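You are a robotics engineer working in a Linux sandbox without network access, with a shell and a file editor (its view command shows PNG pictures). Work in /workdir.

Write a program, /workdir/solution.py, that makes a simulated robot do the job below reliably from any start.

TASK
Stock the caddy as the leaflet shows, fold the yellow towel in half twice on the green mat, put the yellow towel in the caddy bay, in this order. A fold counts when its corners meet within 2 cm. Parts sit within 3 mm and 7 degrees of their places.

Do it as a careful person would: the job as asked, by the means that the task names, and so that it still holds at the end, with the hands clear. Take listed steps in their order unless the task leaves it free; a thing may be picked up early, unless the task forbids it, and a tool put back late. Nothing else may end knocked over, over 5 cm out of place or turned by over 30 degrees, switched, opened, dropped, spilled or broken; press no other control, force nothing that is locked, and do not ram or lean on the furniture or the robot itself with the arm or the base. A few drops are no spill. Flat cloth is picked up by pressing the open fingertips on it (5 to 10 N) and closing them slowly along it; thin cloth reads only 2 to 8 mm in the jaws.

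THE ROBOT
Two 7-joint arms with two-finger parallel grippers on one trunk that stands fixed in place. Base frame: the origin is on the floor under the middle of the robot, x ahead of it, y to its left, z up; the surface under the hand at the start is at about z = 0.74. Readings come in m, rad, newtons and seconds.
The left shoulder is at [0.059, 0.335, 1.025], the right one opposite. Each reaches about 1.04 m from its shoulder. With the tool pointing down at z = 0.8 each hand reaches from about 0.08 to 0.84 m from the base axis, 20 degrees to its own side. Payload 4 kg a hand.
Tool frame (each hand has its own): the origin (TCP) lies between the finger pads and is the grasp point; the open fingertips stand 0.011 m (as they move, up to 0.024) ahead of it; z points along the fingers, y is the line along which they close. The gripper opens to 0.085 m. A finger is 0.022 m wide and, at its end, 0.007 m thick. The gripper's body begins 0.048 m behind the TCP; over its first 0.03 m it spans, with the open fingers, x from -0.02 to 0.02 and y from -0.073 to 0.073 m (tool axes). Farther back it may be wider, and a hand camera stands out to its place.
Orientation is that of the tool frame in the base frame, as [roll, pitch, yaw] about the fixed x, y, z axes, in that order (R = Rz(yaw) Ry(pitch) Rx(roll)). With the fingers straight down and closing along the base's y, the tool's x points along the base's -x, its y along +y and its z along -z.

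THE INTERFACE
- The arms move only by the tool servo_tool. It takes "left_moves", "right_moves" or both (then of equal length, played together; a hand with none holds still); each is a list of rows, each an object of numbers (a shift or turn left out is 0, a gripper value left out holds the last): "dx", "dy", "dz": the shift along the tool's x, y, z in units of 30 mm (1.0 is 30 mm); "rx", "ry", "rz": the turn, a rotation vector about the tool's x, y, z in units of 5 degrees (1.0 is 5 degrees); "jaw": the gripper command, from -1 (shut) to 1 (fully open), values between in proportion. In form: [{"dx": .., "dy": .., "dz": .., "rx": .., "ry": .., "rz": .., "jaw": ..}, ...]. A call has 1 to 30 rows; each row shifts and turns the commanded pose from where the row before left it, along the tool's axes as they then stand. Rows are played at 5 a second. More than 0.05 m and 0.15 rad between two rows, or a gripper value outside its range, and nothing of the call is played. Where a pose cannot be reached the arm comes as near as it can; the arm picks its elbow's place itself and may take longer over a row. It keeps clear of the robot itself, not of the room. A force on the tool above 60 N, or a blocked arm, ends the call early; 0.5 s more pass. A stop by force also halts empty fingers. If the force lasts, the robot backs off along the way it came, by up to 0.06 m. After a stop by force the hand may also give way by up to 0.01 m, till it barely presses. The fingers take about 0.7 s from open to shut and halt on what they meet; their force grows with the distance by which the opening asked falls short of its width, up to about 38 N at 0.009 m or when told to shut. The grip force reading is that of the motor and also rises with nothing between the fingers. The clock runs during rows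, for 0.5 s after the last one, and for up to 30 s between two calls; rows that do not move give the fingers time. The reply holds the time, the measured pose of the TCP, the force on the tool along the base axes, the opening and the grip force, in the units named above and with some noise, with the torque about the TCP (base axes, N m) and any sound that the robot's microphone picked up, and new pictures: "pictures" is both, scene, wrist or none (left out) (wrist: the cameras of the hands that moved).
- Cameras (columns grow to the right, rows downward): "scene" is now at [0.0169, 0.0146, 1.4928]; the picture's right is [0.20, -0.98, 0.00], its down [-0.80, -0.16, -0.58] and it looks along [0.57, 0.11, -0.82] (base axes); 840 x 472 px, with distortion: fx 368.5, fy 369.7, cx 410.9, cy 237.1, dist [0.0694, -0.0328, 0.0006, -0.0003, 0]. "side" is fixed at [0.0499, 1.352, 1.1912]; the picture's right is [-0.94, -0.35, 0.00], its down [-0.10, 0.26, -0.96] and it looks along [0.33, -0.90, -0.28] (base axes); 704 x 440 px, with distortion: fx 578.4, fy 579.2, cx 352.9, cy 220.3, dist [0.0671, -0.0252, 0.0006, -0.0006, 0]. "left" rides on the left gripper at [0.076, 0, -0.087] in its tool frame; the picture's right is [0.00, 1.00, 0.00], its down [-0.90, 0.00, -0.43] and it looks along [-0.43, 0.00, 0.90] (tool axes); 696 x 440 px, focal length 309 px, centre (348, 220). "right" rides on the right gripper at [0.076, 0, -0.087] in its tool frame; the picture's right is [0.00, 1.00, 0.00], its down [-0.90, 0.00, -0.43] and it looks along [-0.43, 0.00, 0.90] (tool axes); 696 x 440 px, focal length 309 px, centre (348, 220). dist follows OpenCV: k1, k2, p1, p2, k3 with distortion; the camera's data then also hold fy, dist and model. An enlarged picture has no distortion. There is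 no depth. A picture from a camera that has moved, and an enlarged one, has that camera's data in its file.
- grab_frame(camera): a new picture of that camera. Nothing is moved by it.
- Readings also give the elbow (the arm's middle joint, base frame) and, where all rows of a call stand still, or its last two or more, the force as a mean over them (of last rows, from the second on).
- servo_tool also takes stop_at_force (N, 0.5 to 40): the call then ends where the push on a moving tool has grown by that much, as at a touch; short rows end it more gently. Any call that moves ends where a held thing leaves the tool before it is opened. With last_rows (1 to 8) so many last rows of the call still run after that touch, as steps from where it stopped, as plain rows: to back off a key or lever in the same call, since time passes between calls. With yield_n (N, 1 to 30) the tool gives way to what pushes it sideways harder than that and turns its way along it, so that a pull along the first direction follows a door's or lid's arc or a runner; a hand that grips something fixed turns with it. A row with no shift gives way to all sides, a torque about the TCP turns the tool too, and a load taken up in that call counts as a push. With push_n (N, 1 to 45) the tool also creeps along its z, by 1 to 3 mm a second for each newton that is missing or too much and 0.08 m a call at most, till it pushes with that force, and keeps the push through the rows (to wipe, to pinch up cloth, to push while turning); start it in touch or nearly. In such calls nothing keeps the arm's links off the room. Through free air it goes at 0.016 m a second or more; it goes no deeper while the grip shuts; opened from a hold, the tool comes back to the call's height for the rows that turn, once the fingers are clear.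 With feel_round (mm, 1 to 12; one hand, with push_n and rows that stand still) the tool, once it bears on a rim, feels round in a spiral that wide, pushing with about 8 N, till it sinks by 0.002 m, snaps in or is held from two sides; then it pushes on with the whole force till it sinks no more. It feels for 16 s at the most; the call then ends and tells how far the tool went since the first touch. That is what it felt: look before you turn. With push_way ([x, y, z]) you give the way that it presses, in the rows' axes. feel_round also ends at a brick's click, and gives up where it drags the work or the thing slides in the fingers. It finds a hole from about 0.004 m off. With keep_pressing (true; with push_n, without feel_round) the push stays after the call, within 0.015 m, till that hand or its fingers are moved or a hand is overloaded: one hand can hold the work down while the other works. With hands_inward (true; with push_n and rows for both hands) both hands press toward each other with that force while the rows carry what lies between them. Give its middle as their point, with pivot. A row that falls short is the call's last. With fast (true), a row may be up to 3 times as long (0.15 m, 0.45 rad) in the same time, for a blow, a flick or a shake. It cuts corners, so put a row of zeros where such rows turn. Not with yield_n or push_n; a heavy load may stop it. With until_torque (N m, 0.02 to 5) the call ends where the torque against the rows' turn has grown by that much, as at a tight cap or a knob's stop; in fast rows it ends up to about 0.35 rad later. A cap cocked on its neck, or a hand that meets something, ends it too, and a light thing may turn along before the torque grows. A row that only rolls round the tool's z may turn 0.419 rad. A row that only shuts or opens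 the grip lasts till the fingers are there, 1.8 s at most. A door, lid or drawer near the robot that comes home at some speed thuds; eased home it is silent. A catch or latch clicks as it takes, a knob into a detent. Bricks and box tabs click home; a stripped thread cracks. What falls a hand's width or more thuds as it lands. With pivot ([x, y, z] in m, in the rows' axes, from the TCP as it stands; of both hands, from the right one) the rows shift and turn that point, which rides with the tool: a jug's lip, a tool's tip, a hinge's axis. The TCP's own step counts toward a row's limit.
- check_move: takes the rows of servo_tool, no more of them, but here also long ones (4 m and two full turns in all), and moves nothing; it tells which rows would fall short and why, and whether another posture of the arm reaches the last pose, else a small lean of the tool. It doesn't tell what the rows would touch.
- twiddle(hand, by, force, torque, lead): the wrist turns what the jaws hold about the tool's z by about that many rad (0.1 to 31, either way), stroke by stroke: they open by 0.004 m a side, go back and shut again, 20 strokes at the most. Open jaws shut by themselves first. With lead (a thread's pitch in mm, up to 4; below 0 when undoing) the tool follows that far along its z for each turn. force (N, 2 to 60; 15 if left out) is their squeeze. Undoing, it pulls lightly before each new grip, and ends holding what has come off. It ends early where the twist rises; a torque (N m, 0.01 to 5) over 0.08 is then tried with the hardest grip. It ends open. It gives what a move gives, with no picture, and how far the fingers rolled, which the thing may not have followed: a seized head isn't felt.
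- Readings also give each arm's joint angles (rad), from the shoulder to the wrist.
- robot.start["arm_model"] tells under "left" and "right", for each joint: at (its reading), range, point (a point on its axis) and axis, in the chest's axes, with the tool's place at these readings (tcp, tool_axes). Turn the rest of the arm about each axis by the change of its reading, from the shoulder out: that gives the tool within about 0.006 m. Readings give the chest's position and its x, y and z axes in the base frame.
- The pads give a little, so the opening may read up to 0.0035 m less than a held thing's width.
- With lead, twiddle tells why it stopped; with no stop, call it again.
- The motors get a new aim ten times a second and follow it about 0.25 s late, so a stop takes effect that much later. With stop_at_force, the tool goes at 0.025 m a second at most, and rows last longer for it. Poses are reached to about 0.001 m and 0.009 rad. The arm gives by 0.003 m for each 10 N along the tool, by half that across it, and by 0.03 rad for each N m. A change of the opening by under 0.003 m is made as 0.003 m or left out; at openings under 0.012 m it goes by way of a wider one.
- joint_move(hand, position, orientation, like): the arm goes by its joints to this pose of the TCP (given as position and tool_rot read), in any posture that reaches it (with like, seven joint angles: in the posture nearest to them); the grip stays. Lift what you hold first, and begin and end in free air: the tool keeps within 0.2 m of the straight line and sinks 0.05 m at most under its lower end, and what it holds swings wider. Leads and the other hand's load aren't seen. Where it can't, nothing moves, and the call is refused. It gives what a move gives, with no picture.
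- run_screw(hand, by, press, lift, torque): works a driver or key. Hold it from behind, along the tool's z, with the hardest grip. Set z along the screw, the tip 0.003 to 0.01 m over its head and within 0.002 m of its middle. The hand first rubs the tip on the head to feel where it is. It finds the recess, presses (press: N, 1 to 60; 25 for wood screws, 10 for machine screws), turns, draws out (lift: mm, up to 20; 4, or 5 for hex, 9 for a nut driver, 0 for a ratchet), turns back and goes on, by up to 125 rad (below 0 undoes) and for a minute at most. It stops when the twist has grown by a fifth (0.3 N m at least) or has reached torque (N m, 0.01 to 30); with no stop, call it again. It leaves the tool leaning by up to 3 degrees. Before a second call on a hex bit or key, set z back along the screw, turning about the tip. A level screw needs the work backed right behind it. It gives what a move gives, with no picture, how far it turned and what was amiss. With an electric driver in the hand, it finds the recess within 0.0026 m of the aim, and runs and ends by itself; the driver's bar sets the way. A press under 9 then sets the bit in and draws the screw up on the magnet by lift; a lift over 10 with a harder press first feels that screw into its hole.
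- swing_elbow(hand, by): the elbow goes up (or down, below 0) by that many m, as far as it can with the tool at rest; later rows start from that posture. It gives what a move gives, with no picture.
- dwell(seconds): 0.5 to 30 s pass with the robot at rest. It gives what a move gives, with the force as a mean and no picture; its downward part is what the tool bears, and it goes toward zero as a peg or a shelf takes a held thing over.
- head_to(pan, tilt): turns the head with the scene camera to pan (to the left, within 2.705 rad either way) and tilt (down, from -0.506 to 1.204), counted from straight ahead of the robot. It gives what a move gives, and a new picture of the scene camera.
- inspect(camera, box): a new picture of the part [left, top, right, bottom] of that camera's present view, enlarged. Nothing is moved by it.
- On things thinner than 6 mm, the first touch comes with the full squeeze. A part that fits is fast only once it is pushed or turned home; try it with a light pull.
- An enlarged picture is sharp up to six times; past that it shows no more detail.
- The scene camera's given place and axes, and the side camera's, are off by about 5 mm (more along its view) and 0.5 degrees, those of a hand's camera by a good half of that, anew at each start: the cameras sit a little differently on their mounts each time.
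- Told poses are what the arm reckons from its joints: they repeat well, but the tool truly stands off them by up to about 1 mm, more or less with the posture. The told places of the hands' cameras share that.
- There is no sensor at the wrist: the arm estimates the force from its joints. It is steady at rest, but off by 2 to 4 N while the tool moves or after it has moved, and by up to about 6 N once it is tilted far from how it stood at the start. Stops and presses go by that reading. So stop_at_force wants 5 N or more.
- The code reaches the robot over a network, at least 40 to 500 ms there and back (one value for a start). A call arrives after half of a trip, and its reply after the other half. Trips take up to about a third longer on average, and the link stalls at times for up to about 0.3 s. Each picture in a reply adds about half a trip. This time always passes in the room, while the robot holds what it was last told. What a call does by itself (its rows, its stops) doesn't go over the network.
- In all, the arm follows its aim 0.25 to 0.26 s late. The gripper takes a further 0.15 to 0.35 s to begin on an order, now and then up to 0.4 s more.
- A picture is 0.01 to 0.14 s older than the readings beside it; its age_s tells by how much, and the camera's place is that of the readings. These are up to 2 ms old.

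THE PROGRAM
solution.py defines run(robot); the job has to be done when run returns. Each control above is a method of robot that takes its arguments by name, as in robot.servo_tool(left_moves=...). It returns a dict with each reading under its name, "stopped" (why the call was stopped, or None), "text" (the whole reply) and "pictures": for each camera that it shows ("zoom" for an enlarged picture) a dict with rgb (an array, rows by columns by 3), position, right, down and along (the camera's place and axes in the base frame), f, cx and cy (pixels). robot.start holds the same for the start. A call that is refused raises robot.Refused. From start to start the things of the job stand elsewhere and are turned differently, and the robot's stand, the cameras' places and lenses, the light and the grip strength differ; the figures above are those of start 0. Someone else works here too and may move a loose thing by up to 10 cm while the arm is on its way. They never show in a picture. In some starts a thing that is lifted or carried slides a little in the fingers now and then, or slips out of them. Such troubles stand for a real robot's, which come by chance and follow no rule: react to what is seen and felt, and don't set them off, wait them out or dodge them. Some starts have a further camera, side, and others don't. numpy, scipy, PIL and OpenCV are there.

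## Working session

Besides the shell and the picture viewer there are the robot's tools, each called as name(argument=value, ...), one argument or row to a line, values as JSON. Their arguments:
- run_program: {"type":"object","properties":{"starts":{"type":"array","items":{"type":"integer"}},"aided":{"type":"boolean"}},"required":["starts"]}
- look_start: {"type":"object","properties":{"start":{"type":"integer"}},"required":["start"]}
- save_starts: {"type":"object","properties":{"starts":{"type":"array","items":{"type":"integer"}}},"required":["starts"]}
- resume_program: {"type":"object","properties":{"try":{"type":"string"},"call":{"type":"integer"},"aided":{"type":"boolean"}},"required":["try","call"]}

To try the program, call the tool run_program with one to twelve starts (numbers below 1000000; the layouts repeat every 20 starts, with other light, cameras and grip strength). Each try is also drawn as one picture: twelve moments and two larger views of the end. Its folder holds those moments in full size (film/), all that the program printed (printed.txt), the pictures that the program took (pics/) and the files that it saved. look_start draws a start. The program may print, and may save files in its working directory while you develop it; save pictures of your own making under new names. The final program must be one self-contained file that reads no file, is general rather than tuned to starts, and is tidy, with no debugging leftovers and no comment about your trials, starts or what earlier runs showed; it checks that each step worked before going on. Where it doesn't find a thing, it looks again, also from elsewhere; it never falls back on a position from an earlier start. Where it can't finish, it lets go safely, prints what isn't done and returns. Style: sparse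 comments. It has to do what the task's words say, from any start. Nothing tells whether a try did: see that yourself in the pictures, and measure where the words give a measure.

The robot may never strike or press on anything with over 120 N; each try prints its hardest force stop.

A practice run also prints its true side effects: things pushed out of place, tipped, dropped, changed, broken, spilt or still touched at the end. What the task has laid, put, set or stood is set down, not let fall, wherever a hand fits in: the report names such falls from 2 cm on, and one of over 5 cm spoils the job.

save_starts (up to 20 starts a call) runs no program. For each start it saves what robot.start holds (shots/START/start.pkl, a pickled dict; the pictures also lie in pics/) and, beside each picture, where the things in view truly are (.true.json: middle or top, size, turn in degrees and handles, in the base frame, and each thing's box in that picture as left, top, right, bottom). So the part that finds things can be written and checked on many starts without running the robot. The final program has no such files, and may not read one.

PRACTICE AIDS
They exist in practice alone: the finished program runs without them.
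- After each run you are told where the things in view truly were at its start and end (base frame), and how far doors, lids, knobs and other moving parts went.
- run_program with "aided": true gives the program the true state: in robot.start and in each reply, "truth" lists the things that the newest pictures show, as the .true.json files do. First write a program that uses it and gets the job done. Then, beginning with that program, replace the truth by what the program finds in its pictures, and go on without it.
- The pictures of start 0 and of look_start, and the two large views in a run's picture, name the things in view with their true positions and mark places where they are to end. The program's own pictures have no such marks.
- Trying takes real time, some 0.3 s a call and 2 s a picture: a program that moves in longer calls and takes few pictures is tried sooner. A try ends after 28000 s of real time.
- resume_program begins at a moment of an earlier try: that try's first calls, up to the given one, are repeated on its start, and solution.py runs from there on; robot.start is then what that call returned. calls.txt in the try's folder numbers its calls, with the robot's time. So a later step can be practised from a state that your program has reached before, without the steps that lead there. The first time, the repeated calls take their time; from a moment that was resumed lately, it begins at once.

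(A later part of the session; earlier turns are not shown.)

```bash
cd /workdir && cat src/cloth.py src/towel.py
```

```text
MAT_HALF = np.array([0.22, 0.21])
SIDES = (0.298, 0.326)
AREA = 0.295 * 0.32


def left_of(v):
    return np.array([-v[1], v[0]])


def find_mat(view):
    """The middle of the green mat, and how well it matches."""
    plan = Plan((0.55, 0.2), 0.55, 0.004, MAT)
    rg, _, light = chroma(view.sample(plan.points), 0.6)
    green = np.clip((0.1 - rg) / 0.08, 0, 1) * (light > 15)
    offset = np.abs(Plan((0, 0), 0.26, plan.step, 0).points[..., :2]) - MAT_HALF
    inner, outer = ((offset.max(-1) // 0.03 == k).astype(np.float32) for k in (-1, 0))
    score = cv2.filter2D(green, -1, inner / inner.sum() - outer / outer.sum(), borderType=cv2.BORDER_CONSTANT)
    return plan.points.reshape(-1, 3)[score.argmax(), :2], float(score.max())


class Cloth:
    """The towel's outline on a level plan, anticlockwise in steps of 2 mm; within masks what may belong to it."""

    def __init__(self, view, mat, plan, within=True):
        self.plan = plan
        around = Plan(mat, 0.19, 0.004, MAT)
        rg, gb, light = chroma(view.sample(around.points), 0.5)
        green = (light > 15) & (rg < np.percentile(rg[light > 15], 10) + 0.06)
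        mat_rg, mat_gb = np.median(rg[green]), np.median(gb[green])
        rg, gb, self.light = chroma(view.sample(plan.points))
        rg, gb = rg - mat_rg, gb - mat_gb
        on_mat = (np.abs(plan.points[..., :2] - mat) < MAT_HALF - 0.015).all(-1)
        yellow = (gb > 0.42) & (rg > 0.12) & (rg < 0.65) | on_mat & (rg > 0.18) & (gb > 0.15)
        self.mask = ndimage.binary_fill_holes(largest(closed(opened(yellow & within, 2), 2)))
        self.area = self.mask.sum() * plan.step ** 2
        self.found = self.area > 0.0006
        if not self.found:
            return
        self.depth = ndimage.distance_transform_edt(self.mask) * plan.step
        rim = ndimage.gaussian_filter1d(plan.xy(outline(self.mask)), 1.5, axis=0, mode="wrap")
        if np.sum(rim[:, 0] * np.roll(rim[:, 1], -1) - rim[:, 1] * np.roll(rim[:, 0], -1)) < 0:
            rim = rim[::-1]
        run = np.r_[0, np.cumsum(np.linalg.norm(np.diff(rim, axis=0), axis=1))]
        self.rim = np.c_[tuple(np.interp(np.arange(0, run[-1], 0.002), run, c) for c in rim.T)]
        self.centre = plan.points[self.mask][:, :2].mean(0)

    def inside(self, xy):
        c = self.plan.cell(xy)
        return ndimage.map_coordinates(self.depth, [c[..., 1], c[..., 0]], order=1)

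    def bend(self, k):
        """The left turn of the outline at each point, between chords of k points."""
        a, b = self.rim - np.roll(self.rim, k, 0), np.roll(self.rim, -k, 0) - self.rim
        return np.arctan2(a[:, 0] * b[:, 1] - a[:, 1] * b[:, 0], (a * b).sum(1))

    def tips(self):
        """Points that stick out: index on the outline, and how much each is like a free corner."""
        near, mid, far = self.bend(6), self.bend(14), self.bend(30)
        both = near + mid
        peaks = np.flatnonzero((both == ndimage.maximum_filter1d(both, 21, mode="wrap")) & (both > 0.7))
        odd = ((near - 1.4) ** 2 + (mid - 1.5) ** 2 + (far - 1.55) ** 2) / 0.35 ** 2
        return [(i, float(np.exp(-odd[i] / 2))) for i in peaks]

    def inward(self, i):
        n = len(self.rim)
        return left_of(unit(self.rim[(i + 14) % n] - self.rim[i - 14]))

    def stray(self, i, j):
        """How far the outline from i on to j strays from a straight line."""
        part = np.roll(self.rim, -i, 0)[:(j - i) % len(self.rim) + 1]
        return float(np.abs((part - part[0]) @ left_of(unit(part[-1] - part[0]))).max())

    def farthest(self, way, near=None, reach=1.0):
        """The point of the outline that lies farthest this way, within reach of near; None if there is none."""
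        rim = self.rim[np.linalg.norm(self.rim - (self.centre if near is None else near), axis=1) < reach] if self.found else []
        return rim[np.argmax(rim @ way)] if len(rim) else None

    def edge_before(self, xy, inward):
        """Where a fingertip that slides inward through xy first meets the cloth."""
        along, aside = (self.rim - xy) @ inward, (self.rim - xy) @ left_of(inward)
        lane = (np.abs(aside) < 0.011) & (along > -0.04) & (along < 0.02)
        return xy + inward * (along[lane].min() if lane.any() else -0.008)

    def foothold(self, corner, closing, w):
        """The point nearest to the corner at which both fingertips rest on cloth."""
        grid = corner + np.mgrid[-0.07:0.07:0.002, -0.07:0.07:0.002].reshape(2, -1).T
        tips = np.array([s * (w / 2 + 0.003) * closing + t * left_of(closing) for s in (-1, 1) for t in (-0.007, 0.007)])
        lack = np.maximum(0.003 - self.inside(grid[:, None] + tips), 0).sum(1)
        return grid[np.argmin(np.linalg.norm(grid - corner, axis=1) + 12 * lack)]

    def legs(self, i):
        """Where the straight stretches of the outline on both sides of point i end."""
        n = len(self.rim)
        reach = [max(k for k in range(5, min(155, n // 2), 5) if k == 5 or self.stray(*(i, (i + s * k) % n)[::s]) < 0.007) for s in (1, -1)]
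        return (i + reach[0]) % n, (i - reach[1]) % n

    def quad(self):
        """The corners, anticlockwise, of the four straight lines along the middle parts of the outline's sides."""
        angle = np.radians(cv2.minAreaRect(self.rim.astype(np.float32))[2])
        ends = [np.argmax(self.rim @ heading(angle + np.pi / 4 + k * np.pi / 2)) for k in range(4)]
        lines = []
        for i, j in zip(np.roll(ends, 1), ends):
            n = max((j - i) % len(self.rim), 5)
            vx, vy, x, y = cv2.fitLine(np.roll(self.rim, -i, 0)[n // 8:n - n // 8].astype(np.float32), cv2.DIST_L1, 0, 1e-4, 1e-4).ravel()
            lines.append(np.cross((x, y, 1), (x + vx, y + vy, 1)))
        corners = np.cross(lines, np.roll(lines, -1, 0))
        return corners[:, :2] / (corners[:, 2:] + 1e-12)

    def flaws(self):
        """How far the outline stays short of each of these corners, and how far it strays from the lines at most."""
        quad = self.quad()
        stray = max(abs(cv2.pointPolygonTest(quad.astype(np.float32), tuple(map(float, p)), True)) for p in self.rim)
        return np.linalg.norm(self.rim - quad[:, None], axis=-1).min(1), stray

    def reach(self, xy, way, lanes):
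        """How far the cloth reaches this way from xy, as the median over lanes given by their shifts from xy."""
        found = []
        for shift in lanes:
            d = self.rim - xy - shift
            found += [(d @ way)[np.abs(d @ left_of(way)) < 0.002].max(initial=-1)]
        return float(np.median(found))

    def box(self):
        """The sides of the smallest rectangle round it, short one first."""
        return np.sort(cv2.minAreaRect(self.rim.astype(np.float32))[1])


X, Y = np.eye(2)
SHUT_TIP = 0.024
SKEW = 0.25
ROLL = 0.011
LEANS = sorted((l for l in np.mgrid[-1.12:1.13:0.07, -1.12:1.13:0.07].reshape(2, -1).T if norm(l) < 1.13), key=norm)
SIDE_LEANS = np.array([0, 0.05, -0.05, 0.1, -0.1, 0.15, -0.15, 0.2, -0.2, 0.3, -0.3, 0.45, -0.45, 0.6, -0.6, 0.8, -0.8])


class Lost(Exception):
    """The towel left a hand, or the hands could not follow."""


class Grip:
    """A pinch with one fingertip set down at xy and the other w farther along closing.

    Level fingertips on the cloth take the top layer alone. Tilted, the first one ploughs in from outside an edge and takes every layer.
    """

    def __init__(self, xy, closing, w, tilt=0.0):
        self.xy, self.closing, self.w, self.tilt = xy, closing, w, tilt

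    def pose(self):
        R = down(self.yaw, self.tilt * self.closing + self.side * heading(self.yaw))
        across = R[:, 1] * np.sign(R[:2, 1] @ self.closing)
        return at(self.xy, MAT + 0.0065 * self.tilt + 0.011 * abs(np.sin(self.side))) + self.w / 2 * across - tip(self.w) * R[:, 2], R

    def heeled(self, w, height, dip=0.004):
        """The pose at opening w with the second fingertip at this height, and the first one lower by up to dip."""
        R = down(self.yaw, dip / ((self.w if dip > 0 else w) + 0.007) * self.closing + self.side * heading(self.yaw))
        across = R[:, 1] * np.sign(R[:2, 1] @ self.closing)
        return at(self.xy + self.w * self.closing, MAT + height + 0.011 * abs(np.sin(self.side))) - w / 2 * across - tip(w) * R[:, 2], R

    def ways(self, hand, posts, swing=0.0, cost=0.0, side_cost=1.0):
        """Copies for each yaw and side lean in which the hand can pinch so and then turn by swing."""
        found = []
        for yaw in bearing(self.closing) + np.array([1, -1]) * np.pi / 2:
            r = roll(hand, self.xy, yaw)
            if abs(r) > 2.7 or abs(r + swing) > 2.7 - 0.3 * min(abs(swing), 1):
                continue
            for side in SIDE_LEANS:
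                way = copy.copy(self)
                way.yaw, way.side, way.cost = yaw, side, cost + side_cost * abs(side) + 0.02 * abs(r) + max(0, abs(r) - 2.4)
                p, R = way.pose()
                if in_reach(hand, p, R, 0.02) and in_reach(hand, p + 0.07 * UP, R, 0.02) and gap_to_posts(hand_balls(p, R, self.w), posts) > 0.005:
                    way.balls = np.r_[hand_balls(p, R, self.w), arm_balls(hand, p, R)]
                    found.append(way)
        return found


def best_pair(lefts, rights):
    """The cheapest grips that keep the two arms apart, and their cost."""
    for f, g in sorted(itertools.product(lefts, rights), key=lambda t: t[0].cost + t[1].cost)[:2000]:
        if gap_between(f.balls, g.balls) > 0.025:
            return {"left": f, "right": g}, f.cost + g.cost
    return None, np.inf


def foot(cloth, grip, tip_xy):
    """Where the first fingertip goes for a grip at this tip of the outline."""
    if grip.tilt:
        return cloth.edge_before(tip_xy + 0.014 * grip.inward, grip.closing) - 0.005 * grip.closing
    return cloth.foothold(tip_xy, grip.closing, grip.w) - grip.w / 2 * grip.closing


def tip_grips(cloth, i, closing, slack, on_top, hand, posts, swing=0.0):
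    """Ways to pinch point i of the outline, closing up to slack off this direction."""
    found = []
    for off in np.radians(np.arange(-90, 91, 15)):
        grip = Grip(None, heading(bearing(closing) + off), 0.042, 0.0 if on_top else 0.06)
        if abs(off) < slack and grip.closing @ cloth.inward(i) > 0.3:
            grip.tip, grip.inward = cloth.rim[i], cloth.inward(i)
            grip.xy = foot(cloth, grip, grip.tip)
            found += grip.ways(hand, posts, swing, 0.5 * abs(off), 0.4 if on_top else 1.0)
    return found


def posture(hand, xy, height, yaw, posts, lean=(0.0, 0.0)):
    """The pose with the shut fingertips here, leaning by as little as reach and the things on the table ask."""
    for extra in LEANS + LEANS[:1]:
        R = down(yaw, extra + lean)
        p = at(xy, MAT + height + 0.011 * np.sin(norm(extra))) - SHUT_TIP * R[:, 2]
        if in_reach(hand, p, R) and gap_to_posts(hand_balls(p, R, 0.02)[4:], posts) > 0.012:
            break
    return p, R


class Bar:
    """Both hands with the towel between them, as the ends of a level bar that points from the right hand to the left."""

    def __init__(self, job):
        self.job, self.posts = job, job.posts()
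        self.measure()
        self.yaws = {h: yaw_lean(job.rot(h))[0] - self.angle for h in HANDS}

    def measure(self):
        left, right = (self.job.fingertips(h)[:2] for h in HANDS)
        self.middle, self.length, self.angle = (left + right) / 2, norm(left - right), bearing(left - right)

    def poses(self, xy, height, angle, length):
        for apart in np.arange(0, 0.6, 0.05):
            poses = {h: posture(h, xy + s * length / 2 * heading(angle), height, self.yaws[h] + angle, self.posts, -s * apart * heading(angle))
                     for h, s in zip(HANDS, (1, -1))}
            if gap_between(*(hand_balls(*poses[h], 0.02) for h in HANDS)) > 0.02:
                break
        return poses

    def go(self, *stops, angle=None, length=None, speed=0.12, strict=True, **options):
        """Through these stops, each a middle and a height over the mat; the angle and the length change on the way to the first."""
        self.measure()
        angle, length = self.angle + (0 if angle is None else wrap(angle - self.angle)), length or self.length
        now = np.r_[self.middle, self.job.fingertips("left")[2] - MAT, self.angle, self.length]
        steps = []
        for xy, height in stops:
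            goal = np.r_[xy, height, angle, length]
            n = int(max(norm((goal - now)[:3]) / 0.1, abs((goal - now)[3]) / 0.3)) + 1
            steps += [self.poses(q[:2], *q[2:]) for q in np.linspace(now, goal, n + 1)[1:]]
            now = goal
        self.job.go({h: [s[h] for s in steps] for h in HANDS}, speed, **options)
        self.measure()
        short = not options and max(norm(self.job.pos(h) - steps[-1][h][0]) for h in HANDS) > 0.01
        if strict and (short or not all(map(self.job.holds_cloth, HANDS))):
            log("LOST", short, [self.job.width(h) for h in HANDS])
            raise Lost

    def lay(self, end, way, drop, drag, low):
        """Draws the cloth, which hangs by drop, down along way until the fingertips are at end; its tail is dragged by about drag."""
        start = end - (drop + drag) * way
        self.go((start, drop + 0.008), (start + (0.04 + drag) * way, drop - 0.02 - 0.7 * drag), (end - 0.03 * way, low + 0.022), (end, low), speed=0.08)


class Spreader(Bench):
    """Gets the towel to lie flat on the mat."""

    def fingertips(self, hand):
        return self.pos(hand) + SHUT_TIP * self.rot(hand)[:, 2]

    def holds_cloth(self, hand):
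        return self.jaw[hand] < -0.99 and self.width(hand) > 0.0003

    def survey_towel(self):
        way = heading(outward("left", self.mat))
        aside = np.array([min(self.mat[0], 0.45), self.mat[1] - 0.45, 1.05])
        self.go({"left": [(at(self.mat - 0.12 * way, 1.12), down(bearing(-way), 0.42 * way), MAX_OPEN)],
                 "right": [(aside, down(outward("right", aside) + np.pi), 0.04)]}, speed=0.24)
        self.view = self.look("left")
        return Cloth(self.view, self.mat, Plan(self.mat, 0.36, 0.0015, MAT + 0.003))

    def close_look(self, hand, xy, half):
        return Cloth(self.look(hand), self.mat, Plan(xy, half, 0.001, MAT + 0.002))

    def hover(self, grips, w=None):
        poses = {h: grip.pose() for h, grip in grips.items()}
        high = {h: at(p[:2] + 0.03 * (len(grips) - 1) * np.sign(SHOULDER[h][1]) * Y, 0.95) for h, (p, R) in poses.items()}
        self.go({h: [(high[h], reaching(h, high[h], *yaw_lean(R)), w or grips[h].w), (p + 0.07 * UP, R)] for h, (p, R) in poses.items()}, speed=0.22)
        if max(norm(self.pos(h) - p - 0.07 * UP) for h, (p, R) in poses.items()) > 0.006:
            log("NOT THERE")
            raise Lost

    def gather(self, grips):
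        """Presses the fingertips on the cloth and draws it up into a ridge between them."""
        poses = {h: grip.pose() for h, grip in grips.items()}
        if self.go({h: [(p + 0.03 * UP, R), (p + 0.007 * UP,)] for h, (p, R) in poses.items()}, speed=0.1)["stopped"]:
< truncated lines 292-355 >
...self.fingertips("left"), height, grip.yaw, posts) for height in (0.15, 0.36)] + path[:1]})
        self.go({"left": path[1:]}, speed=0.12)
        self.let_go({"left": way}, 0.03, 0.02)

    def choose_pair(self, cloth):
        """Grips at two points that likely lie on one edge of the towel, and whether these are its corners."""
        posts, like = self.posts(), dict(cloth.tips())
        pairs = [(i, j) for i in like for j in like if i != j]
        for i in [i for i in like if like[i] > 0.2]:
            after, before = cloth.legs(i)
            pairs += [(i, after), (before, i)]
        options = []
        for i, j in pairs:
            d, stray, q = norm(cloth.rim[i] - cloth.rim[j]), cloth.stray(i, j), [like.get(k, 0.0) for k in (i, j)]
            stale = sum(norm(cloth.rim[k] - xy) < 0.07 for k in (i, j) for xy in self.let_go_at)
            if d > 0.11 and (j - i) % len(cloth.rim) < len(cloth.rim) / 2:
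                score = 0.12 * sum(np.sqrt(q)) + 0.5 * min(d, 0.62 - d) - (2 - 1.5 * np.sqrt(min(q))) * stray - 0.06 * stale
                options.append((score + self.dice.normal(0, 0.002 * self.round), i, j, cloth.area > 0.7 * AREA and 0.275 < d < 0.335 and stray < 0.015))
        best = (0.1, None, False)
        for score, i, j, clean in sorted(options)[::-1]:
            if score < best[0]:
                break
            for ends in ((i, j), (j, i)):
                swing = wrap(np.pi / 2 - bearing(cloth.rim[ends[0]] - cloth.rim[ends[1]]))
                if abs(swing) < 2.0:
                    layered = [cloth.area < 0.6 * AREA and like.get(k, 0) > 0.2 and min(norm(cloth.rim[e] - cloth.rim[k]) for e in cloth.legs(k)) > 0.12 for k in ends]
                    grips, cost = best_pair(*(tip_grips(cloth, k, left_of(cloth.rim[j] - cloth.rim[i]), 1.6, top, h, posts, swing) for h, k, top in zip(HANDS, ends, layered)))
                    if score - 0.04 * cost - 0.005 * abs(swing) > best[0]:
                        best = score - 0.04 * cost - 0.005 * abs(swing), grips, clean
        log("   best %.3f" % best[0], best[2])
        return best[1:]

    def lay_out(self, bar, length=None):
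        """Lays whatever hangs from the hands down away from the robot, so that its free edge ends up within easy reach."""
        start = np.array([max(self.mat[0] - 0.23, 0.28), self.mat[1] - 0.015])
        bar.go((bar.middle, 0.36), length=length, strict=False)
        bar.go((start, 0.36), angle=np.pi / 2, strict=False)
        bar.go((start, 0.32), (start + 0.26 * X, 0.07), (start + 0.32 * X, 0.02), (start + 0.335 * X, 0.006), strict=False)
        self.let_go({h: X for h in HANDS}, 0.016, 0.03)

    def spread(self, grips, taut):
        self.pinch_tips(grips)
        bar = Bar(self)
        along = heading(bar.angle)
        strokes = [np.array([abs(g.closing @ left_of(along)), -g.closing @ along]) for g in grips.values()]
        bar.go((bar.middle, 0.16), (bar.middle, 0.36), length=bar.length - 0.004, speed=0.15)
        if not taut:
            bar.go((np.array([max(self.mat[0] - 0.19, 0.3), self.mat[1]]), 0.37), angle=np.pi / 2, speed=0.15)
            bar.go((bar.middle, 0.37), length=0.44, stop_at_force=5)
            log("   taut", mm(bar.length))
        self.lay_out(bar, bar.length - 0.006 * (not taut))
        self.creases = list(zip(self.let_go_at, strokes))

    def iron(self, cloth, xy, way):
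        """One fingertip holds the cloth while the other strokes down the rim, which a grip has left standing near xy."""
        out = unit(xy - cloth.centre)
        corner = cloth.farthest(out, xy, 0.09)
        if corner is None:
            return
        ways = [g for off in (0, 0.3, -0.3, 0.6, -0.6) for d in [heading(bearing(way) + off)]
                for g in Grip(corner - 0.011 * out + 0.02 * d, -d, 0.07).ways("left", self.posts(), cost=abs(off), side_cost=0.3)]
        if not ways:
            return
        grip = min(ways, key=lambda g: g.cost)
        self.hover({"left": grip}, 0.008)
        seen = self.close_look("left", corner, 0.1).farthest(out, corner, 0.03)
        grip.xy = grip.xy + (0 if seen is None else seen - corner)
        path = [(*grip.heeled(w, 0.007, -0.0015), w) for w in np.linspace(0.008, grip.w, 8)]
        self.go({"left": [grip.heeled(0.008, 0.03, -0.0015), path[0]]}, speed=0.1)
        self.go({"left": path[:1] * 3 + path + [(None,)] * 2}, push_n=4)
        self.move("left", self.pos("left") + 0.05 * UP, speed=0.1)

    def recover(self):
        """Puts down whatever the hands still hold and lifts them clear."""
        if any(map(self.holds_cloth, HANDS)):
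            held = [h for h in HANDS if self.jaw[h] < -0.99]
            if len(held) == 2:
                return self.lay_out(Bar(self))
        self.rise([h for h in HANDS if self.pos(h)[2] < 0.95] or HANDS)


class Folder(Spreader):
    """Folds the flat towel by lifting it along the fold line and laying the hanging halves down on each other."""

    def line_grips(self, quad, swing_to, insets):
        """Top grips at both ends of a line that halves the quad, closing across that line."""
        posts, best = self.posts(), (None, np.inf)
        for k in range(4):
            a, b, c, d = np.roll(quad, k, 0)
            ends = (a + b) / 2, (c + d) / 2
            swing = wrap(swing_to - bearing(ends[0] - ends[1]))
            if abs(swing) < 2.0 and norm(ends[0] - ends[1]) < 1.3 * norm(a - b):
                closing = -left_of(unit(ends[0] - ends[1]))
                ways = [Grip(xy + inset * unit(quad.mean(0) - xy) - 0.022 * closing, closing, 0.044).ways(h, posts, swing, -0.5 * closing[0], 10.0 if h == "left" and inset < 0.0205 else 1.0)
                        for h, xy, inset in zip(HANDS, ends, insets)]
                best = min(best, best_pair(*ways), key=lambda t: t[1])
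        return best[0]

    def centre_grip(self, hand, grip, inset, length=0.0):
        """Moves a hovering grip to the middle of its edge; what the edge lacks of length is rucked up at its far end."""
        inward = left_of(grip.closing) * (-1 if hand == "left" else 1)
        xy = grip.xy + grip.w / 2 * grip.closing
        cloth = self.close_look(hand, xy, 0.2)
        if not cloth.found:
            raise Lost
        edge = xy - inward * cloth.reach(xy, -inward, np.outer(np.linspace(-0.025, 0.025, 6), grip.closing))
        ahead, behind = (cloth.reach(edge, s * grip.closing, np.outer(np.linspace(0.012, 0.05, 8), inward)) for s in (1, -1))
        middle = edge + inset * inward + (ahead - behind + max(length - ahead - behind, 0) * grip.closing[0]) / 2 * grip.closing
        log("   centre", hand, "moved", mm([(middle - xy) @ grip.closing, (middle - xy) @ inward]), "edge", mm(ahead + behind))
        if abs((middle - xy) @ grip.closing) > 0.025 or norm(middle - xy) > 0.045:
            raise Lost
        grip.xy = middle - grip.w / 2 * grip.closing

    def drag(self, shifts):
        """Sets the hovering fingertips down on the top layer and draws it along."""
        rows = {}
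        for h, shift in shifts.items():
            still = {"jaw": self.jaw[h]}
            rows[h] = [still] * 4 + [dict(still, **dict(zip(("dx", "dy", "dz"), self.rot(h).T @ at(shift, 0) / 4 / 0.03)))] * 4
        self.play(rows, push_n=4)
        log("   dragged", [(round(1000 * (self.fingertips(h)[2] - MAT), 1), round(self.force(h)[2], 1)) for h in shifts])
        self.go({h: [(self.pos(h) + 0.03 * UP,)] for h in shifts}, speed=0.1)

    def first_fold(self, grips):
        self.hover(grips)
        length = max(SIDES, key=lambda side: abs(side - norm(grips["left"].xy - grips["right"].xy) - 0.042))
        for h in HANDS:
            self.centre_grip(h, grips[h], 0.021, length)
        aims(self, grips)
        self.pinch(grips)
        bar, way, drop = Bar(self), -left_of(heading(SKEW)), length / 2 - 0.017
        end = np.array([np.clip(0.56, self.mat[0] - 0.02, self.mat[0] + 0.04), self.mat[1] - 0.12])
        bar.go((bar.middle, drop + 0.03), speed=0.1)
        bar.go((end - (drop + 0.04) * way, drop + 0.03), angle=SKEW, speed=0.1)
        hanging(self)
        bar.lay(end, way, drop, 0.04, 0.008)
        spots = {h: (self.pos(h) - at(0.025 * way, 0), self.rot(h)) for h in HANDS}
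        self.let_go({h: way for h in HANDS}, 0.016, 0.025, False)
        gaps(self, "fold1", way, heading(SKEW), True)
        self.go({h: [(p + 0.04 * UP, R), (p,)] for h, (p, R) in spots.items()}, speed=0.1)
        self.drag({h: ROLL * way for h in HANDS})
        self.rise(HANDS)
        gaps(self, "rolled", way, heading(SKEW), True)

    def second_fold(self, grips, length):
        self.hover(grips)
        self.centre_grip("left", grips["left"], -0.005)
        zoom(self, "left", "zb%02d" % self.round)
        self.centre_grip("right", grips["right"], 0.011)
        aims(self, grips)
        self.gather(grips)
        p, inward = self.pos("left"), at(-0.025 * left_of(grips["left"].closing), 0)
        self.go({"left": [(p + 0.005 * UP,), (p + 0.03 * UP, None, 0.034), (p + inward + 0.03 * UP,)]}, speed=0.08)
        zoom(self, "left", "zg%02d" % self.round)
        self.move("left", p + inward + 0.004 * UP, speed=0.06)
        self.nip(grips)
        bar, drop = Bar(self), length / 2 - 0.017
        end = np.array([max(self.mat[0] - 0.16, 0.4), self.mat[1] - 0.06])
        bar.go((bar.middle, drop + 0.03), speed=0.1)
        bar.go((end + (drop + 0.04) * X, drop + 0.03), angle=np.pi / 2, speed=0.1)
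        hanging(self)
        bar.lay(end, -X, drop, 0.04, 0.011)
        self.let_go({h: -X for h in HANDS}, 0.02, 0.0)
        gaps(self, "fold2", -X, Y, True)

    def clamp(self, grips):
        """The inner fingertip holds the layers down while the outer one ploughs in under their edge."""
        self.go({h: [g.heeled(g.w, z) for z in (0.035, 0.01)] for h, g in grips.items()}, speed=0.1)
        paths = {}
        for h, g in grips.items():
            widths = np.linspace(g.w, 0.014, 6)
            paths[h] = [(*g.heeled(g.w, 0.01), g.w)] * 4 + [(*g.heeled(v, 0.01), w) for v, w in zip(widths, [*widths[1:], 0.014])]
        self.go(paths, push_n=5)
        log("   down", [round(1000 * (self.fingertips(h)[2] - MAT), 1) for h in grips], [round(self.force(h)[2], 1) for h in grips], [grips[h].side for h in grips])
        steps = np.array([(0, 0.5), (2, 1), (4, 1.5), (4, 1.5), (4, 2), (4, 2), (4, 6), (4, 12), (4, 20)]) / 1000
        self.go({h: [(self.pos(h) + at(d * g.closing, z), None, 0.0) for d, z in steps] for h, g in grips.items()})
        self.check_hold(grips)

    def take_square(self, cloth):
        """Grips the folded towel near both ends of its closed edge, which faces the robot; gives the length that will hang down."""
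        quad, lanes = cloth.quad(), np.linspace(-0.01, 0.01, 3)
        k = np.argmin((quad + np.roll(quad, -1, 0))[:, 0])
        along = unit(quad[k] - quad[(k + 1) % 4])
        inward = -left_of(along)
        near, far = (cloth.reach(cloth.centre, s * inward, np.outer(lanes, along)) for s in (-1, 1))
        front = cloth.centre - (near - 0.025) * inward

        def toe(cloth, hand):
            side, inset = (along, 0.019) if hand == "left" else (-along, 0.015)
            xy = front + side * (cloth.reach(front, side, np.outer(lanes, inward)) - inset)
            return xy - inward * (cloth.reach(xy, -inward, np.outer(0.7 * lanes, along)) + 0.007)

        grips, _ = best_pair(*(Grip(toe(cloth, h), inward, w, 0.15).ways(h, self.posts()) for h, w in zip(HANDS, (0.033, 0.029))))
        if not grips:
            raise Lost
        self.hover(grips)
        for h, grip in grips.items():
            close = Cloth(self.look(h), self.mat, Plan(cloth.centre, 0.14, 0.001, MAT + 0.005))
            if not close.found or norm(toe(close, h) - grip.xy) > 0.02:
                raise Lost
            log("   toe moved", mm([(toe(close, h) - grip.xy) @ inward, (toe(close, h) - grip.xy) @ along]))
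            grip.xy = toe(close, h)
        self.clamp(grips)
        return near + far - 0.023

    def carry(self, cloth):
        drop = self.take_square(cloth)
        bar, way, high = Bar(self), -heading(self.caddy[2]), drop + 0.07
        end = placed(self.caddy, BAY + (-0.064, 0.0))
        drag = np.clip(0.146 - drop, 0.006, 0.02)
        bar.go((bar.middle + 0.03 * X, 0.08), (bar.middle + 0.09 * X, drop + 0.02), (bar.middle + 0.09 * X, high), speed=0.1)
        middle = end - 0.07 * way
        bar.go((np.array([middle[0], bar.middle[1]]), high), (middle, high), (end - (drop + drag) * way, high), angle=self.caddy[2] + np.pi / 2, speed=0.1)
        hanging(self)
        bar.lay(end, way, drop + 0.002, drag, 0.014)
        self.let_go({h: way for h in HANDS}, 0.02, 0.0)
        gaps(self, "bay", -X, Y, True)

    def fold(self):
        self.dice, self.let_go_at = np.random.default_rng(0), []
        folds = smoothed = 0
        for self.round in range(ROUNDS):
            cloth = self.survey_towel()
            if not cloth.found:
                raise Unfinished("the towel was not found")
            quad, (short, stray), share = cloth.quad(), cloth.flaws(), cloth.area / AREA
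            log("===", self.round, self.state["clock"], "folds", folds, "area %.2f" % share, "box", mm(cloth.box()), "short", mm(np.minimum(short, 1)), "stray", mm(stray), towel(self)["lies_open"], mm(towel(self)["own_corners"]))
            drawing("it%02d" % self.round, self.view, cloth)
            done, folds = folds, 0
            try:
                if done == 2 and share < 0.34:
                    corner_zoom(self, cloth)
                    return self.carry(cloth)
                if done == 1 and 0.45 < share < 0.6 and stray < 0.015:
                    grips = self.line_grips(quad, np.pi / 2, (0.02, 0.011))
                    if grips:
                        self.second_fold(grips, cloth.box()[1])
                        folds = 2
                        continue
                if share > 0.95 and short.max() < 0.009 and stray < 0.012:
                    grips = self.line_grips(quad, SKEW, (0.021, 0.021))
                    if grips:
                        self.first_fold(grips)
                        folds = 1
                        continue
                if share > 0.88 and 0.009 <= short.max() < 0.05 and not smoothed:
                    for corner in quad[short >= 0.009]:
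                        self.smooth(corner, cloth.centre)
                    smoothed = 1
                    continue
                smoothed = 0
                grips, taut = self.choose_pair(cloth) if self.let_go_at else (None, False)
                if grips:
                    drawing("it%02d" % self.round, self.view, cloth, [g.tip for g in grips.values()])
                    self.spread(grips, taut)
                else:
                    self.shake_out(cloth, done > 0 or self.round and self.dice.random() < 0.4)
            except Lost:
                self.recover()
        raise Unfinished("the towel is not folded")
```

```bash
cd /workdir && sed -n 160,232p src/towel.py; cat exp/dbg.py exp/res.py exp/r2.py exp/r3.py exp/w3.py
```

```text
    def gather(self, grips):
        """Presses the fingertips on the cloth and draws it up into a ridge between them."""
        poses = {h: grip.pose() for h, grip in grips.items()}
        if self.go({h: [(p + 0.03 * UP, R), (p + 0.007 * UP,)] for h, (p, R) in poses.items()}, speed=0.1)["stopped"]:
            raise Lost
        rows = {}
        for h, grip in grips.items():
            widths = np.linspace(grip.w, 0.014, 6)
            slide = bool(grip.tilt) * np.sign(poses[h][1][:2, 1] @ grip.closing) * (widths[0] - widths[1]) / 2 / 0.03
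            rows[h] = [{"jaw": self.jaw[h]}] * 4 + [{"dy": slide, "jaw": 2 * w / MAX_OPEN - 1} for w in widths[1:]]
        self.play(rows, push_n=5)
        log("   down", [round(1000 * (self.fingertips(h)[2] - MAT), 1) for h in grips], [round(self.force(h)[2], 1) for h in grips], [grips[h].side for h in grips])

    def nip(self, grips):
        self.go({h: [(self.pos(h) + z / 1000 * UP, None, 0.0) for z in (1, 1.5, 2, 2.5, 3, 3.5, 4, 6, 12, 20, 28)] for h in grips})
        self.check_hold(grips)

    def check_hold(self, grips):
        log("   pinched", [self.width(h) for h in grips])
        if not all(map(self.holds_cloth, grips)):
            self.go({h: [(self.pos(h) - 0.02 * UP,)] for h in grips}, speed=0.1)
            self.let_go({h: -grip.closing for h, grip in grips.items()}, 0.02, 0.03)
            raise Lost

    def pinch(self, grips):
        self.gather(grips)
        self.nip(grips)

    def pinch_tips(self, grips):
        self.hover(grips)
        for h, grip in grips.items():
            close = self.close_look(h, grip.tip, 0.1)
            found = [xy for xy in (close.farthest(-grip.inward, grip.tip, reach) for reach in (0.02, 0.05)) if xy is not None]
            if not found:
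                log("NO TIP")
                raise Lost
            grip.xy = foot(close, grip, found[0])
        self.pinch(grips)

    def rise(self, hands):
        self.go({h: [self.leaning(h, at(self.pos(h)[:2] + k * np.sign(SHOULDER[h][1]) * Y, max(self.pos(h)[2], z))) for k, z in ((0, 0.88), (0.03, 0.96))] for h in hands})

    def let_go(self, ways, w, sweep, rise=True):
        """Opens toward each hand's way and strokes on along it, so that the pinched ridge lies down flat."""
        start = {h: self.pos(h) for h in ways}
        self.go({h: [(start[h] + at(way * w * k / 4, 0), None, w * k / 2) for k in (1, 2)] + [(None,)] * 2 for h, way in ways.items()})
        self.go({h: [self.leaning(h, start[h] + at(way * (w / 2 + k * sweep), z)) for k, z in ((1, 0), (1.3, 0.05))] for h, way in ways.items()}, speed=0.06)
        self.let_go_at = [p[:2] for p in start.values()]
        if rise:
            self.rise(ways)

    def shake_out(self, cloth, on_top):
        """Hangs the towel from one outlying point and draws it down across the mat, which leaves a corner at its tail."""
        tips = sorted(cloth.tips(), key=lambda t: -0.05 * t[1] - norm(cloth.rim[t[0]] - cloth.centre) - self.dice.normal(0, 0.01))
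        posts = self.posts()
        for i, _ in tips:
            grips = tip_grips(cloth, i, cloth.inward(i), 1.2, on_top, "left", posts)
            if grips:
                break
        else:
            raise Unfinished("the towel is out of reach")
        grip = min(grips, key=lambda g: g.cost)
        drawing("it%02d" % self.round, self.view, cloth, [grip.tip])
        self.pinch_tips({"left": grip})
        way, start = unit((0.6, 0.8)), self.mat - 0.15
        stops = ((start, 0.46), (start, 0.42), (start + 0.36 * way, 0.07), (start + 0.42 * way, 0.01))
        path = [posture("left", xy, height, bearing(way) + np.pi / 2, posts) for xy, height in stops]
        self.go({"left": [posture("left", self.fingertips("left"), height, grip.yaw, posts) for height in (0.15, 0.36)] + path[:1]})
        self.go({"left": path[1:]}, speed=0.12)
        self.let_go({"left": way}, 0.03, 0.02)

    def choose_pair(self, cloth):


def log(*a):
    import re
    with open("log.txt", "a") as f:
        print(re.sub(r"np.float64\(([^)]*)\)", r"\1", " ".join(map(str, a))).split("; the commanded")[0], file=f)


def thing(b, name):
    for t in b.state.get("truth", []):
        if t["name"] == name:
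            return t


def towel(b):
    return thing(b, "yellow towel")


def mm(v):
    return np.round(np.asarray(v, float) * 1000).astype(int).tolist()


def show(b, tag="", hands=HANDS):
    s = b.state
    log(tag, "t", s["clock"], (s.get("stopped") or "")[:70])
    for h in hands:
        y, l = yaw_lean(b.rot(h))
        log("   ", h, mm(s[h + "_position"]), "yaw %.0f lean %.0f" % (np.degrees(y), np.degrees(norm(l))), "F", s[h + "_force"], "w", s[h + "_gripper_width"], "g", s[h + "_grasp_force"])
    t = towel(b)
    if t:
        log("    towel", mm(t["own_corners"]), t["lies_open"], t["top_z"])


def snap(b, name, reply, cam):
    cv2.imwrite(name + ".jpg", reply["pictures"][cam]["rgb"][:, :, ::-1])


STARTS = {0: [0.508, 0.193, 1.005], 1: [0.45, 0.095, 1.029], 2: [0.453, 0.084, 1.061], 3: [0.452, 0.084, 1.046], 4: [0.527, 0.132, 0.983], 5: [0.376, 0.025, 1.019], 6: [0.446, 0.108, 1.071], 7: [0.416, 0.197, 1.076], 8: [0.447, 0.108, 1.051], 9: [0.376, 0.011, 0.992], 10: [0.437, 0.143, 1.067], 11: [0.449, 0.097, 1.047], 12: [0.454, 0.074, 1.091], 13: [0.52, 0.159, 1.017], 14: [0.455, 0.068, 1.055], 15: [0.451, 0.093, 1.083], 16: [0.514, 0.176, 1.03], 17: [0.505, 0.2, 1.036], 18: [0.375, 0.033, 1.035], 19: [0.449, 0.097, 1.035]}


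def which(robot):
    return min(STARTS, key=lambda k: norm(np.subtract(STARTS[k], robot.start["left_position"])))


def drawing(name, v, c, marks=()):
    im = v.sample(c.plan.points)[:, :, ::-1].copy()
    for p in marks:
        cv2.circle(im, tuple(map(int, c.plan.cell(p))), 5, (255, 0, 0), 2)
    im = im[::-1, ::-1].copy()
    n = c.plan.n - 1
    for i, q in c.tips():
        p = (n - c.plan.cell(c.rim[i])).astype(int)
        cv2.circle(im, tuple(map(int, p)), 3, (0, 0, 255), 1)
        cv2.putText(im, '%d' % (q * 100), (int(p[0]) + 4, int(p[1])), 0, 0.45, (255, 255, 255), 1)
    im = im[50:-50, 50:-50].copy()
    cv2.putText(im, '%.2f' % (c.area / .09), (320, 16), 0, 0.6, (255, 255, 255), 2)
    cv2.imwrite(name + ".jpg", im)


_note = Body.note


def note(self, reply):
    for line in reply.get("text", "").split("\n"):
        if not line.startswith(("clock", "left_", "right_", "chest", "head", "left joints", "right joints", "taken")) and "times; it has" not in line and "stops so far" not in line and line:
            log("      >", reply.get("clock"), line[:260])
    return _note(self, reply)


Body.note = note


def report(b):
    ts = b.state.get("truth", [])
    c = thing(b, "tractor caddy")
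    if c:
        pose = np.r_[c["centre"][:2], np.radians(c["yaw"] + 90)]
        for t in ts:
            if "foot_top_z" in t and t is not c:
                d = local(pose, np.array(t["centre"][:2])) - HOLES[:, :2]
                i = np.argmin(np.linalg.norm(d, axis=1))
                log("TRUE", t["name"][:12], i, mm(d[i]), t["foot_top_z"][0], t["tilt"], t["yaw"] if "spark" in t["name"] else "")


ROUNDS = 12


def nearest_corner(b, p):
    t = towel(b)
    if not t:
        return None
    d = np.array(t["own_corners"])[:, :len(p)] - p
    i = int(np.argmin(np.linalg.norm(d, axis=1)))
    return i, mm(d[i])


def hanging(b):
    b.note(b.robot.grab_frame(camera="scene"))
    t = towel(b)
    if t:
        log("   hanging", mm(np.array(t["own_corners"]) - [0, 0, MAT]))


def aims(b, grips):
    t = towel(b)
    if t:
        c = np.array(t["own_corners"])[:, :2]
        log("   aims", {h: [(mm((p - g.xy - g.w / 2 * g.closing) @ g.closing), mm((p - g.xy) @ left_of(g.closing))) for p in c] for h, g in grips.items()}, [(round(g.yaw, 2), g.side) for g in grips.values()])


def gaps(b, tag, way, side, fresh=False):
    if fresh:
        b.note(b.robot.grab_frame(camera="scene"))
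    t = towel(b)
    if not t:
        return log("   gaps", tag, "no truth")
    c = np.array(t["own_corners"])
    d = np.linalg.norm(c[:, None] - c, axis=-1)
    q = np.c_[c[:, :2] @ way, c[:, :2] @ side, c[:, 2] - MAT]
    if d.max() < 0.1:
        o = np.argsort(q[:, 2])
        log("   gaps", tag, "max", mm(d.max()), [(int(i), mm(q[i] - q[o[0]] * [1, 1, 0])) for i in o])
    else:
        pairs = min((((0, 1), (2, 3)), ((0, 3), (1, 2))), key=lambda p: d[p[0]] + d[p[1]])
        pairs = [sorted(p, key=lambda i: q[i, 2]) for p in sorted(pairs, key=lambda p: -q[p[0], 1])]
        log("   gaps", tag, [((int(i), int(j)), mm(q[j] - q[i])) for i, j in pairs])


def zoom(b, h, name, box=(98, 60, 598, 380)):
    r = b.note(b.robot.inspect(camera=h, box=list(box)))
    cv2.imwrite(name + ".jpg", r["pictures"]["zoom"]["rgb"][:, :, ::-1])


def corner_zoom(b, cloth, name=None):
    import pickle
    px = b.view.project(at(cloth.farthest(unit((1, 1))) - 0.015, MAT + 0.005))
    box = [int(px[0] - 58), int(px[1] - 37), int(px[0] + 58), int(px[1] + 37)]
    r = b.note(b.robot.inspect(camera="left", box=box))
    v = View(r["pictures"]["zoom"]).corrected(b.mount["left"])
    name = name or "cz%02d" % b.round
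    pickle.dump((r["pictures"]["zoom"], b.mount["left"], towel(b) and towel(b)["own_corners"]), open(name + ".pkl", "wb"))
    cv2.imwrite(name + ".jpg", v.rgb[:, :, ::-1])


def resumed(robot):
    b = Folder(robot)
    m, c, mat = CAL
    b.mount, b.caddy, b.mat = {h: np.array(x) for h, x in zip(HANDS, m)}, np.array(c), np.array(mat)
    b.stocked = list(range(8))
    b.dice, b.let_go_at, b.round = np.random.default_rng(0), [], 0
    for h in HANDS:
        if b.width(h) < 0.012:
            b.jaw[h] = -1.0
    return b


def C(b):
    return np.array(towel(b)["own_corners"])


def side_zoom(b, name, p, half=0.13):
    if not hasattr(b, "side"):
        b.side = View(b.robot.grab_frame(camera="side")["pictures"]["side"])
    px = b.side.project(p)
    k = half * b.side.K[0, 0] / norm(p - b.side.pos)
    zoom(b, "side", name, [int(px[0] - k), int(px[1] - 0.62 * k), int(px[0] + k), int(px[1] + 0.62 * k)])


def run(robot):
    b = Folder(robot)
    view = View(robot.start["pictures"]["scene"])
    b.find_caddy()
    guess = b.caddy
    for h in HANDS:
        b.calibrate(h)
    b.mat = find_mat(view)[0] + (b.caddy - guess)[:2]
    log("cal", [b.mount[h].round(5).tolist() for h in HANDS], b.caddy.round(4).tolist(), b.mat.round(4).tolist())
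    b.stocked = list(range(8))
    try:
        b.fold()
    except Unfinished as e:
        log("UNFINISHED", e)
    bay = at(placed(b.caddy, BAY), FLOOR)
    b.park("right")
    b.fly("left", *eye_pose("left", bay, outward("left", bay) + np.pi, 0.2, 0.0), MAX_OPEN)
    cv2.imwrite("it99.jpg", b.look("left").sample(Plan(bay, 0.19, 0.001, 0.75).points)[::-1, ::-1, ::-1])
    gaps(b, "end", X, Y)


class Job(Stocker, Folder):
    pass


def run(robot):
    b = Job(robot)
    view = View(robot.start["pictures"]["scene"])
    b.find_caddy()
    guess = b.caddy
    for h in HANDS:
        b.calibrate(h)
    b.mat = find_mat(view)[0] + (b.caddy - guess)[:2]
    log("cal", [b.mount[h].round(5).tolist() for h in HANDS], b.caddy.round(4).tolist(), b.mat.round(4).tolist())
    try:
        b.stock()
        b.park("right")
        b.note(robot.grab_frame(camera="scene"))
        report(b)
        b.fold()
    except Unfinished as e:
        log("UNFINISHED", e)
    bay = at(placed(b.caddy, BAY), FLOOR)
    b.park("right")
    b.fly("left", *eye_pose("left", bay, outward("left", bay) + np.pi, 0.2, 0.0), MAX_OPEN)
    cv2.imwrite("it99.jpg", b.look("left").sample(Plan(bay, 0.19, 0.001, 0.75).points)[::-1, ::-1, ::-1])
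    gaps(b, "end", X, Y)


def trace(b, tag, box=(258, 215, 438, 330), pic=True):
    b.n = getattr(b, "n", 0) + 1
    if pic:
        zoom(b, "left", "t%02d" % b.n, box)
    b.note(b.robot.grab_frame(camera="scene"))
    t = towel(b)
    if t and not hasattr(b, "order"):
        b.order = list(np.argsort(C(b)[:, 2] + 1e-4 * np.arange(4)))
    c = C(b)[b.order] - [0, 0, MAT]
    log("%02d" % b.n, tag, [round(1000 * b.width(h), 1) for h in HANDS], mm(b.fingertips("left") - [0, 0, MAT]), mm(c), "max", mm(np.linalg.norm(c[:, None] - c, axis=-1).max()))


_ways = Grip.ways


def outward_ways(self, hand, *a, **k):
    found = _ways(self, hand, *a, **k)
    return [w for w in found if hand == "right" or np.sin(w.yaw) < 0] or found


Grip.ways = outward_ways


def clamp(self, grips):
    for h, d in zip(HANDS, V["depth"]):
        grips[h].w = d + 0.007
    self.go({h: [(*g.heeled(g.w, z), g.w) for z in (0.035, 0.01)] for h, g in grips.items()}, speed=0.1)
    paths = {}
    for h, g in grips.items():
        widths = np.linspace(g.w, 0.005, V.get("n", 8))
        shifts = np.linspace(0, V["drift"], len(widths))
        poses = [(g.heeled(v, 0.01)[0] + at(s * g.closing, 0), g.heeled(v, 0.01)[1]) for v, s in zip(widths, shifts)]
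        paths[h] = [(*poses[0], g.w)] * 5 + [(*p, w) for p, w in zip(poses, [*widths[1:-1], 0.0, 0.0])] + [(None,)] * 3
    self.go(paths, push_n=V["force"])
    trace(self, "shut")
    self.go({h: [(self.pos(h) + 0.02 * UP,)] for h in grips}, speed=0.04)
    trace(self, "up")


Folder.clamp = clamp


def run(robot):
    b = resumed(robot)
    cloth = b.survey_towel()
    log(V)
    trace(b, "before", pic=False)
    drop = b.take_square(cloth) + 0.026 - V["depth"][0] - V["drift"]
    bar = Bar(b)
    end = np.array([max(b.mat[0] - 0.16, 0.41), b.mat[1] - 0.06])
    bar.go((bar.middle + 0.03 * X, 0.08), (bar.middle + 0.09 * X, drop + 0.02), (end + (drop + 0.02) * X, drop + 0.05), angle=np.pi / 2, speed=0.1)
    trace(b, "hang", pic=False)
    bar.lay(end, -X, drop, 0.012, 0.012)
    b.go({h: [(b.pos(h) - at(0.01 * X, 0), None, 0.02)] + [(None,)] * 4 + [(b.pos(h) - at(0.01 * X, -0.03),)] for h in HANDS}, speed=0.06)
    trace(b, "off", box=(258, 150, 438, 265))
```

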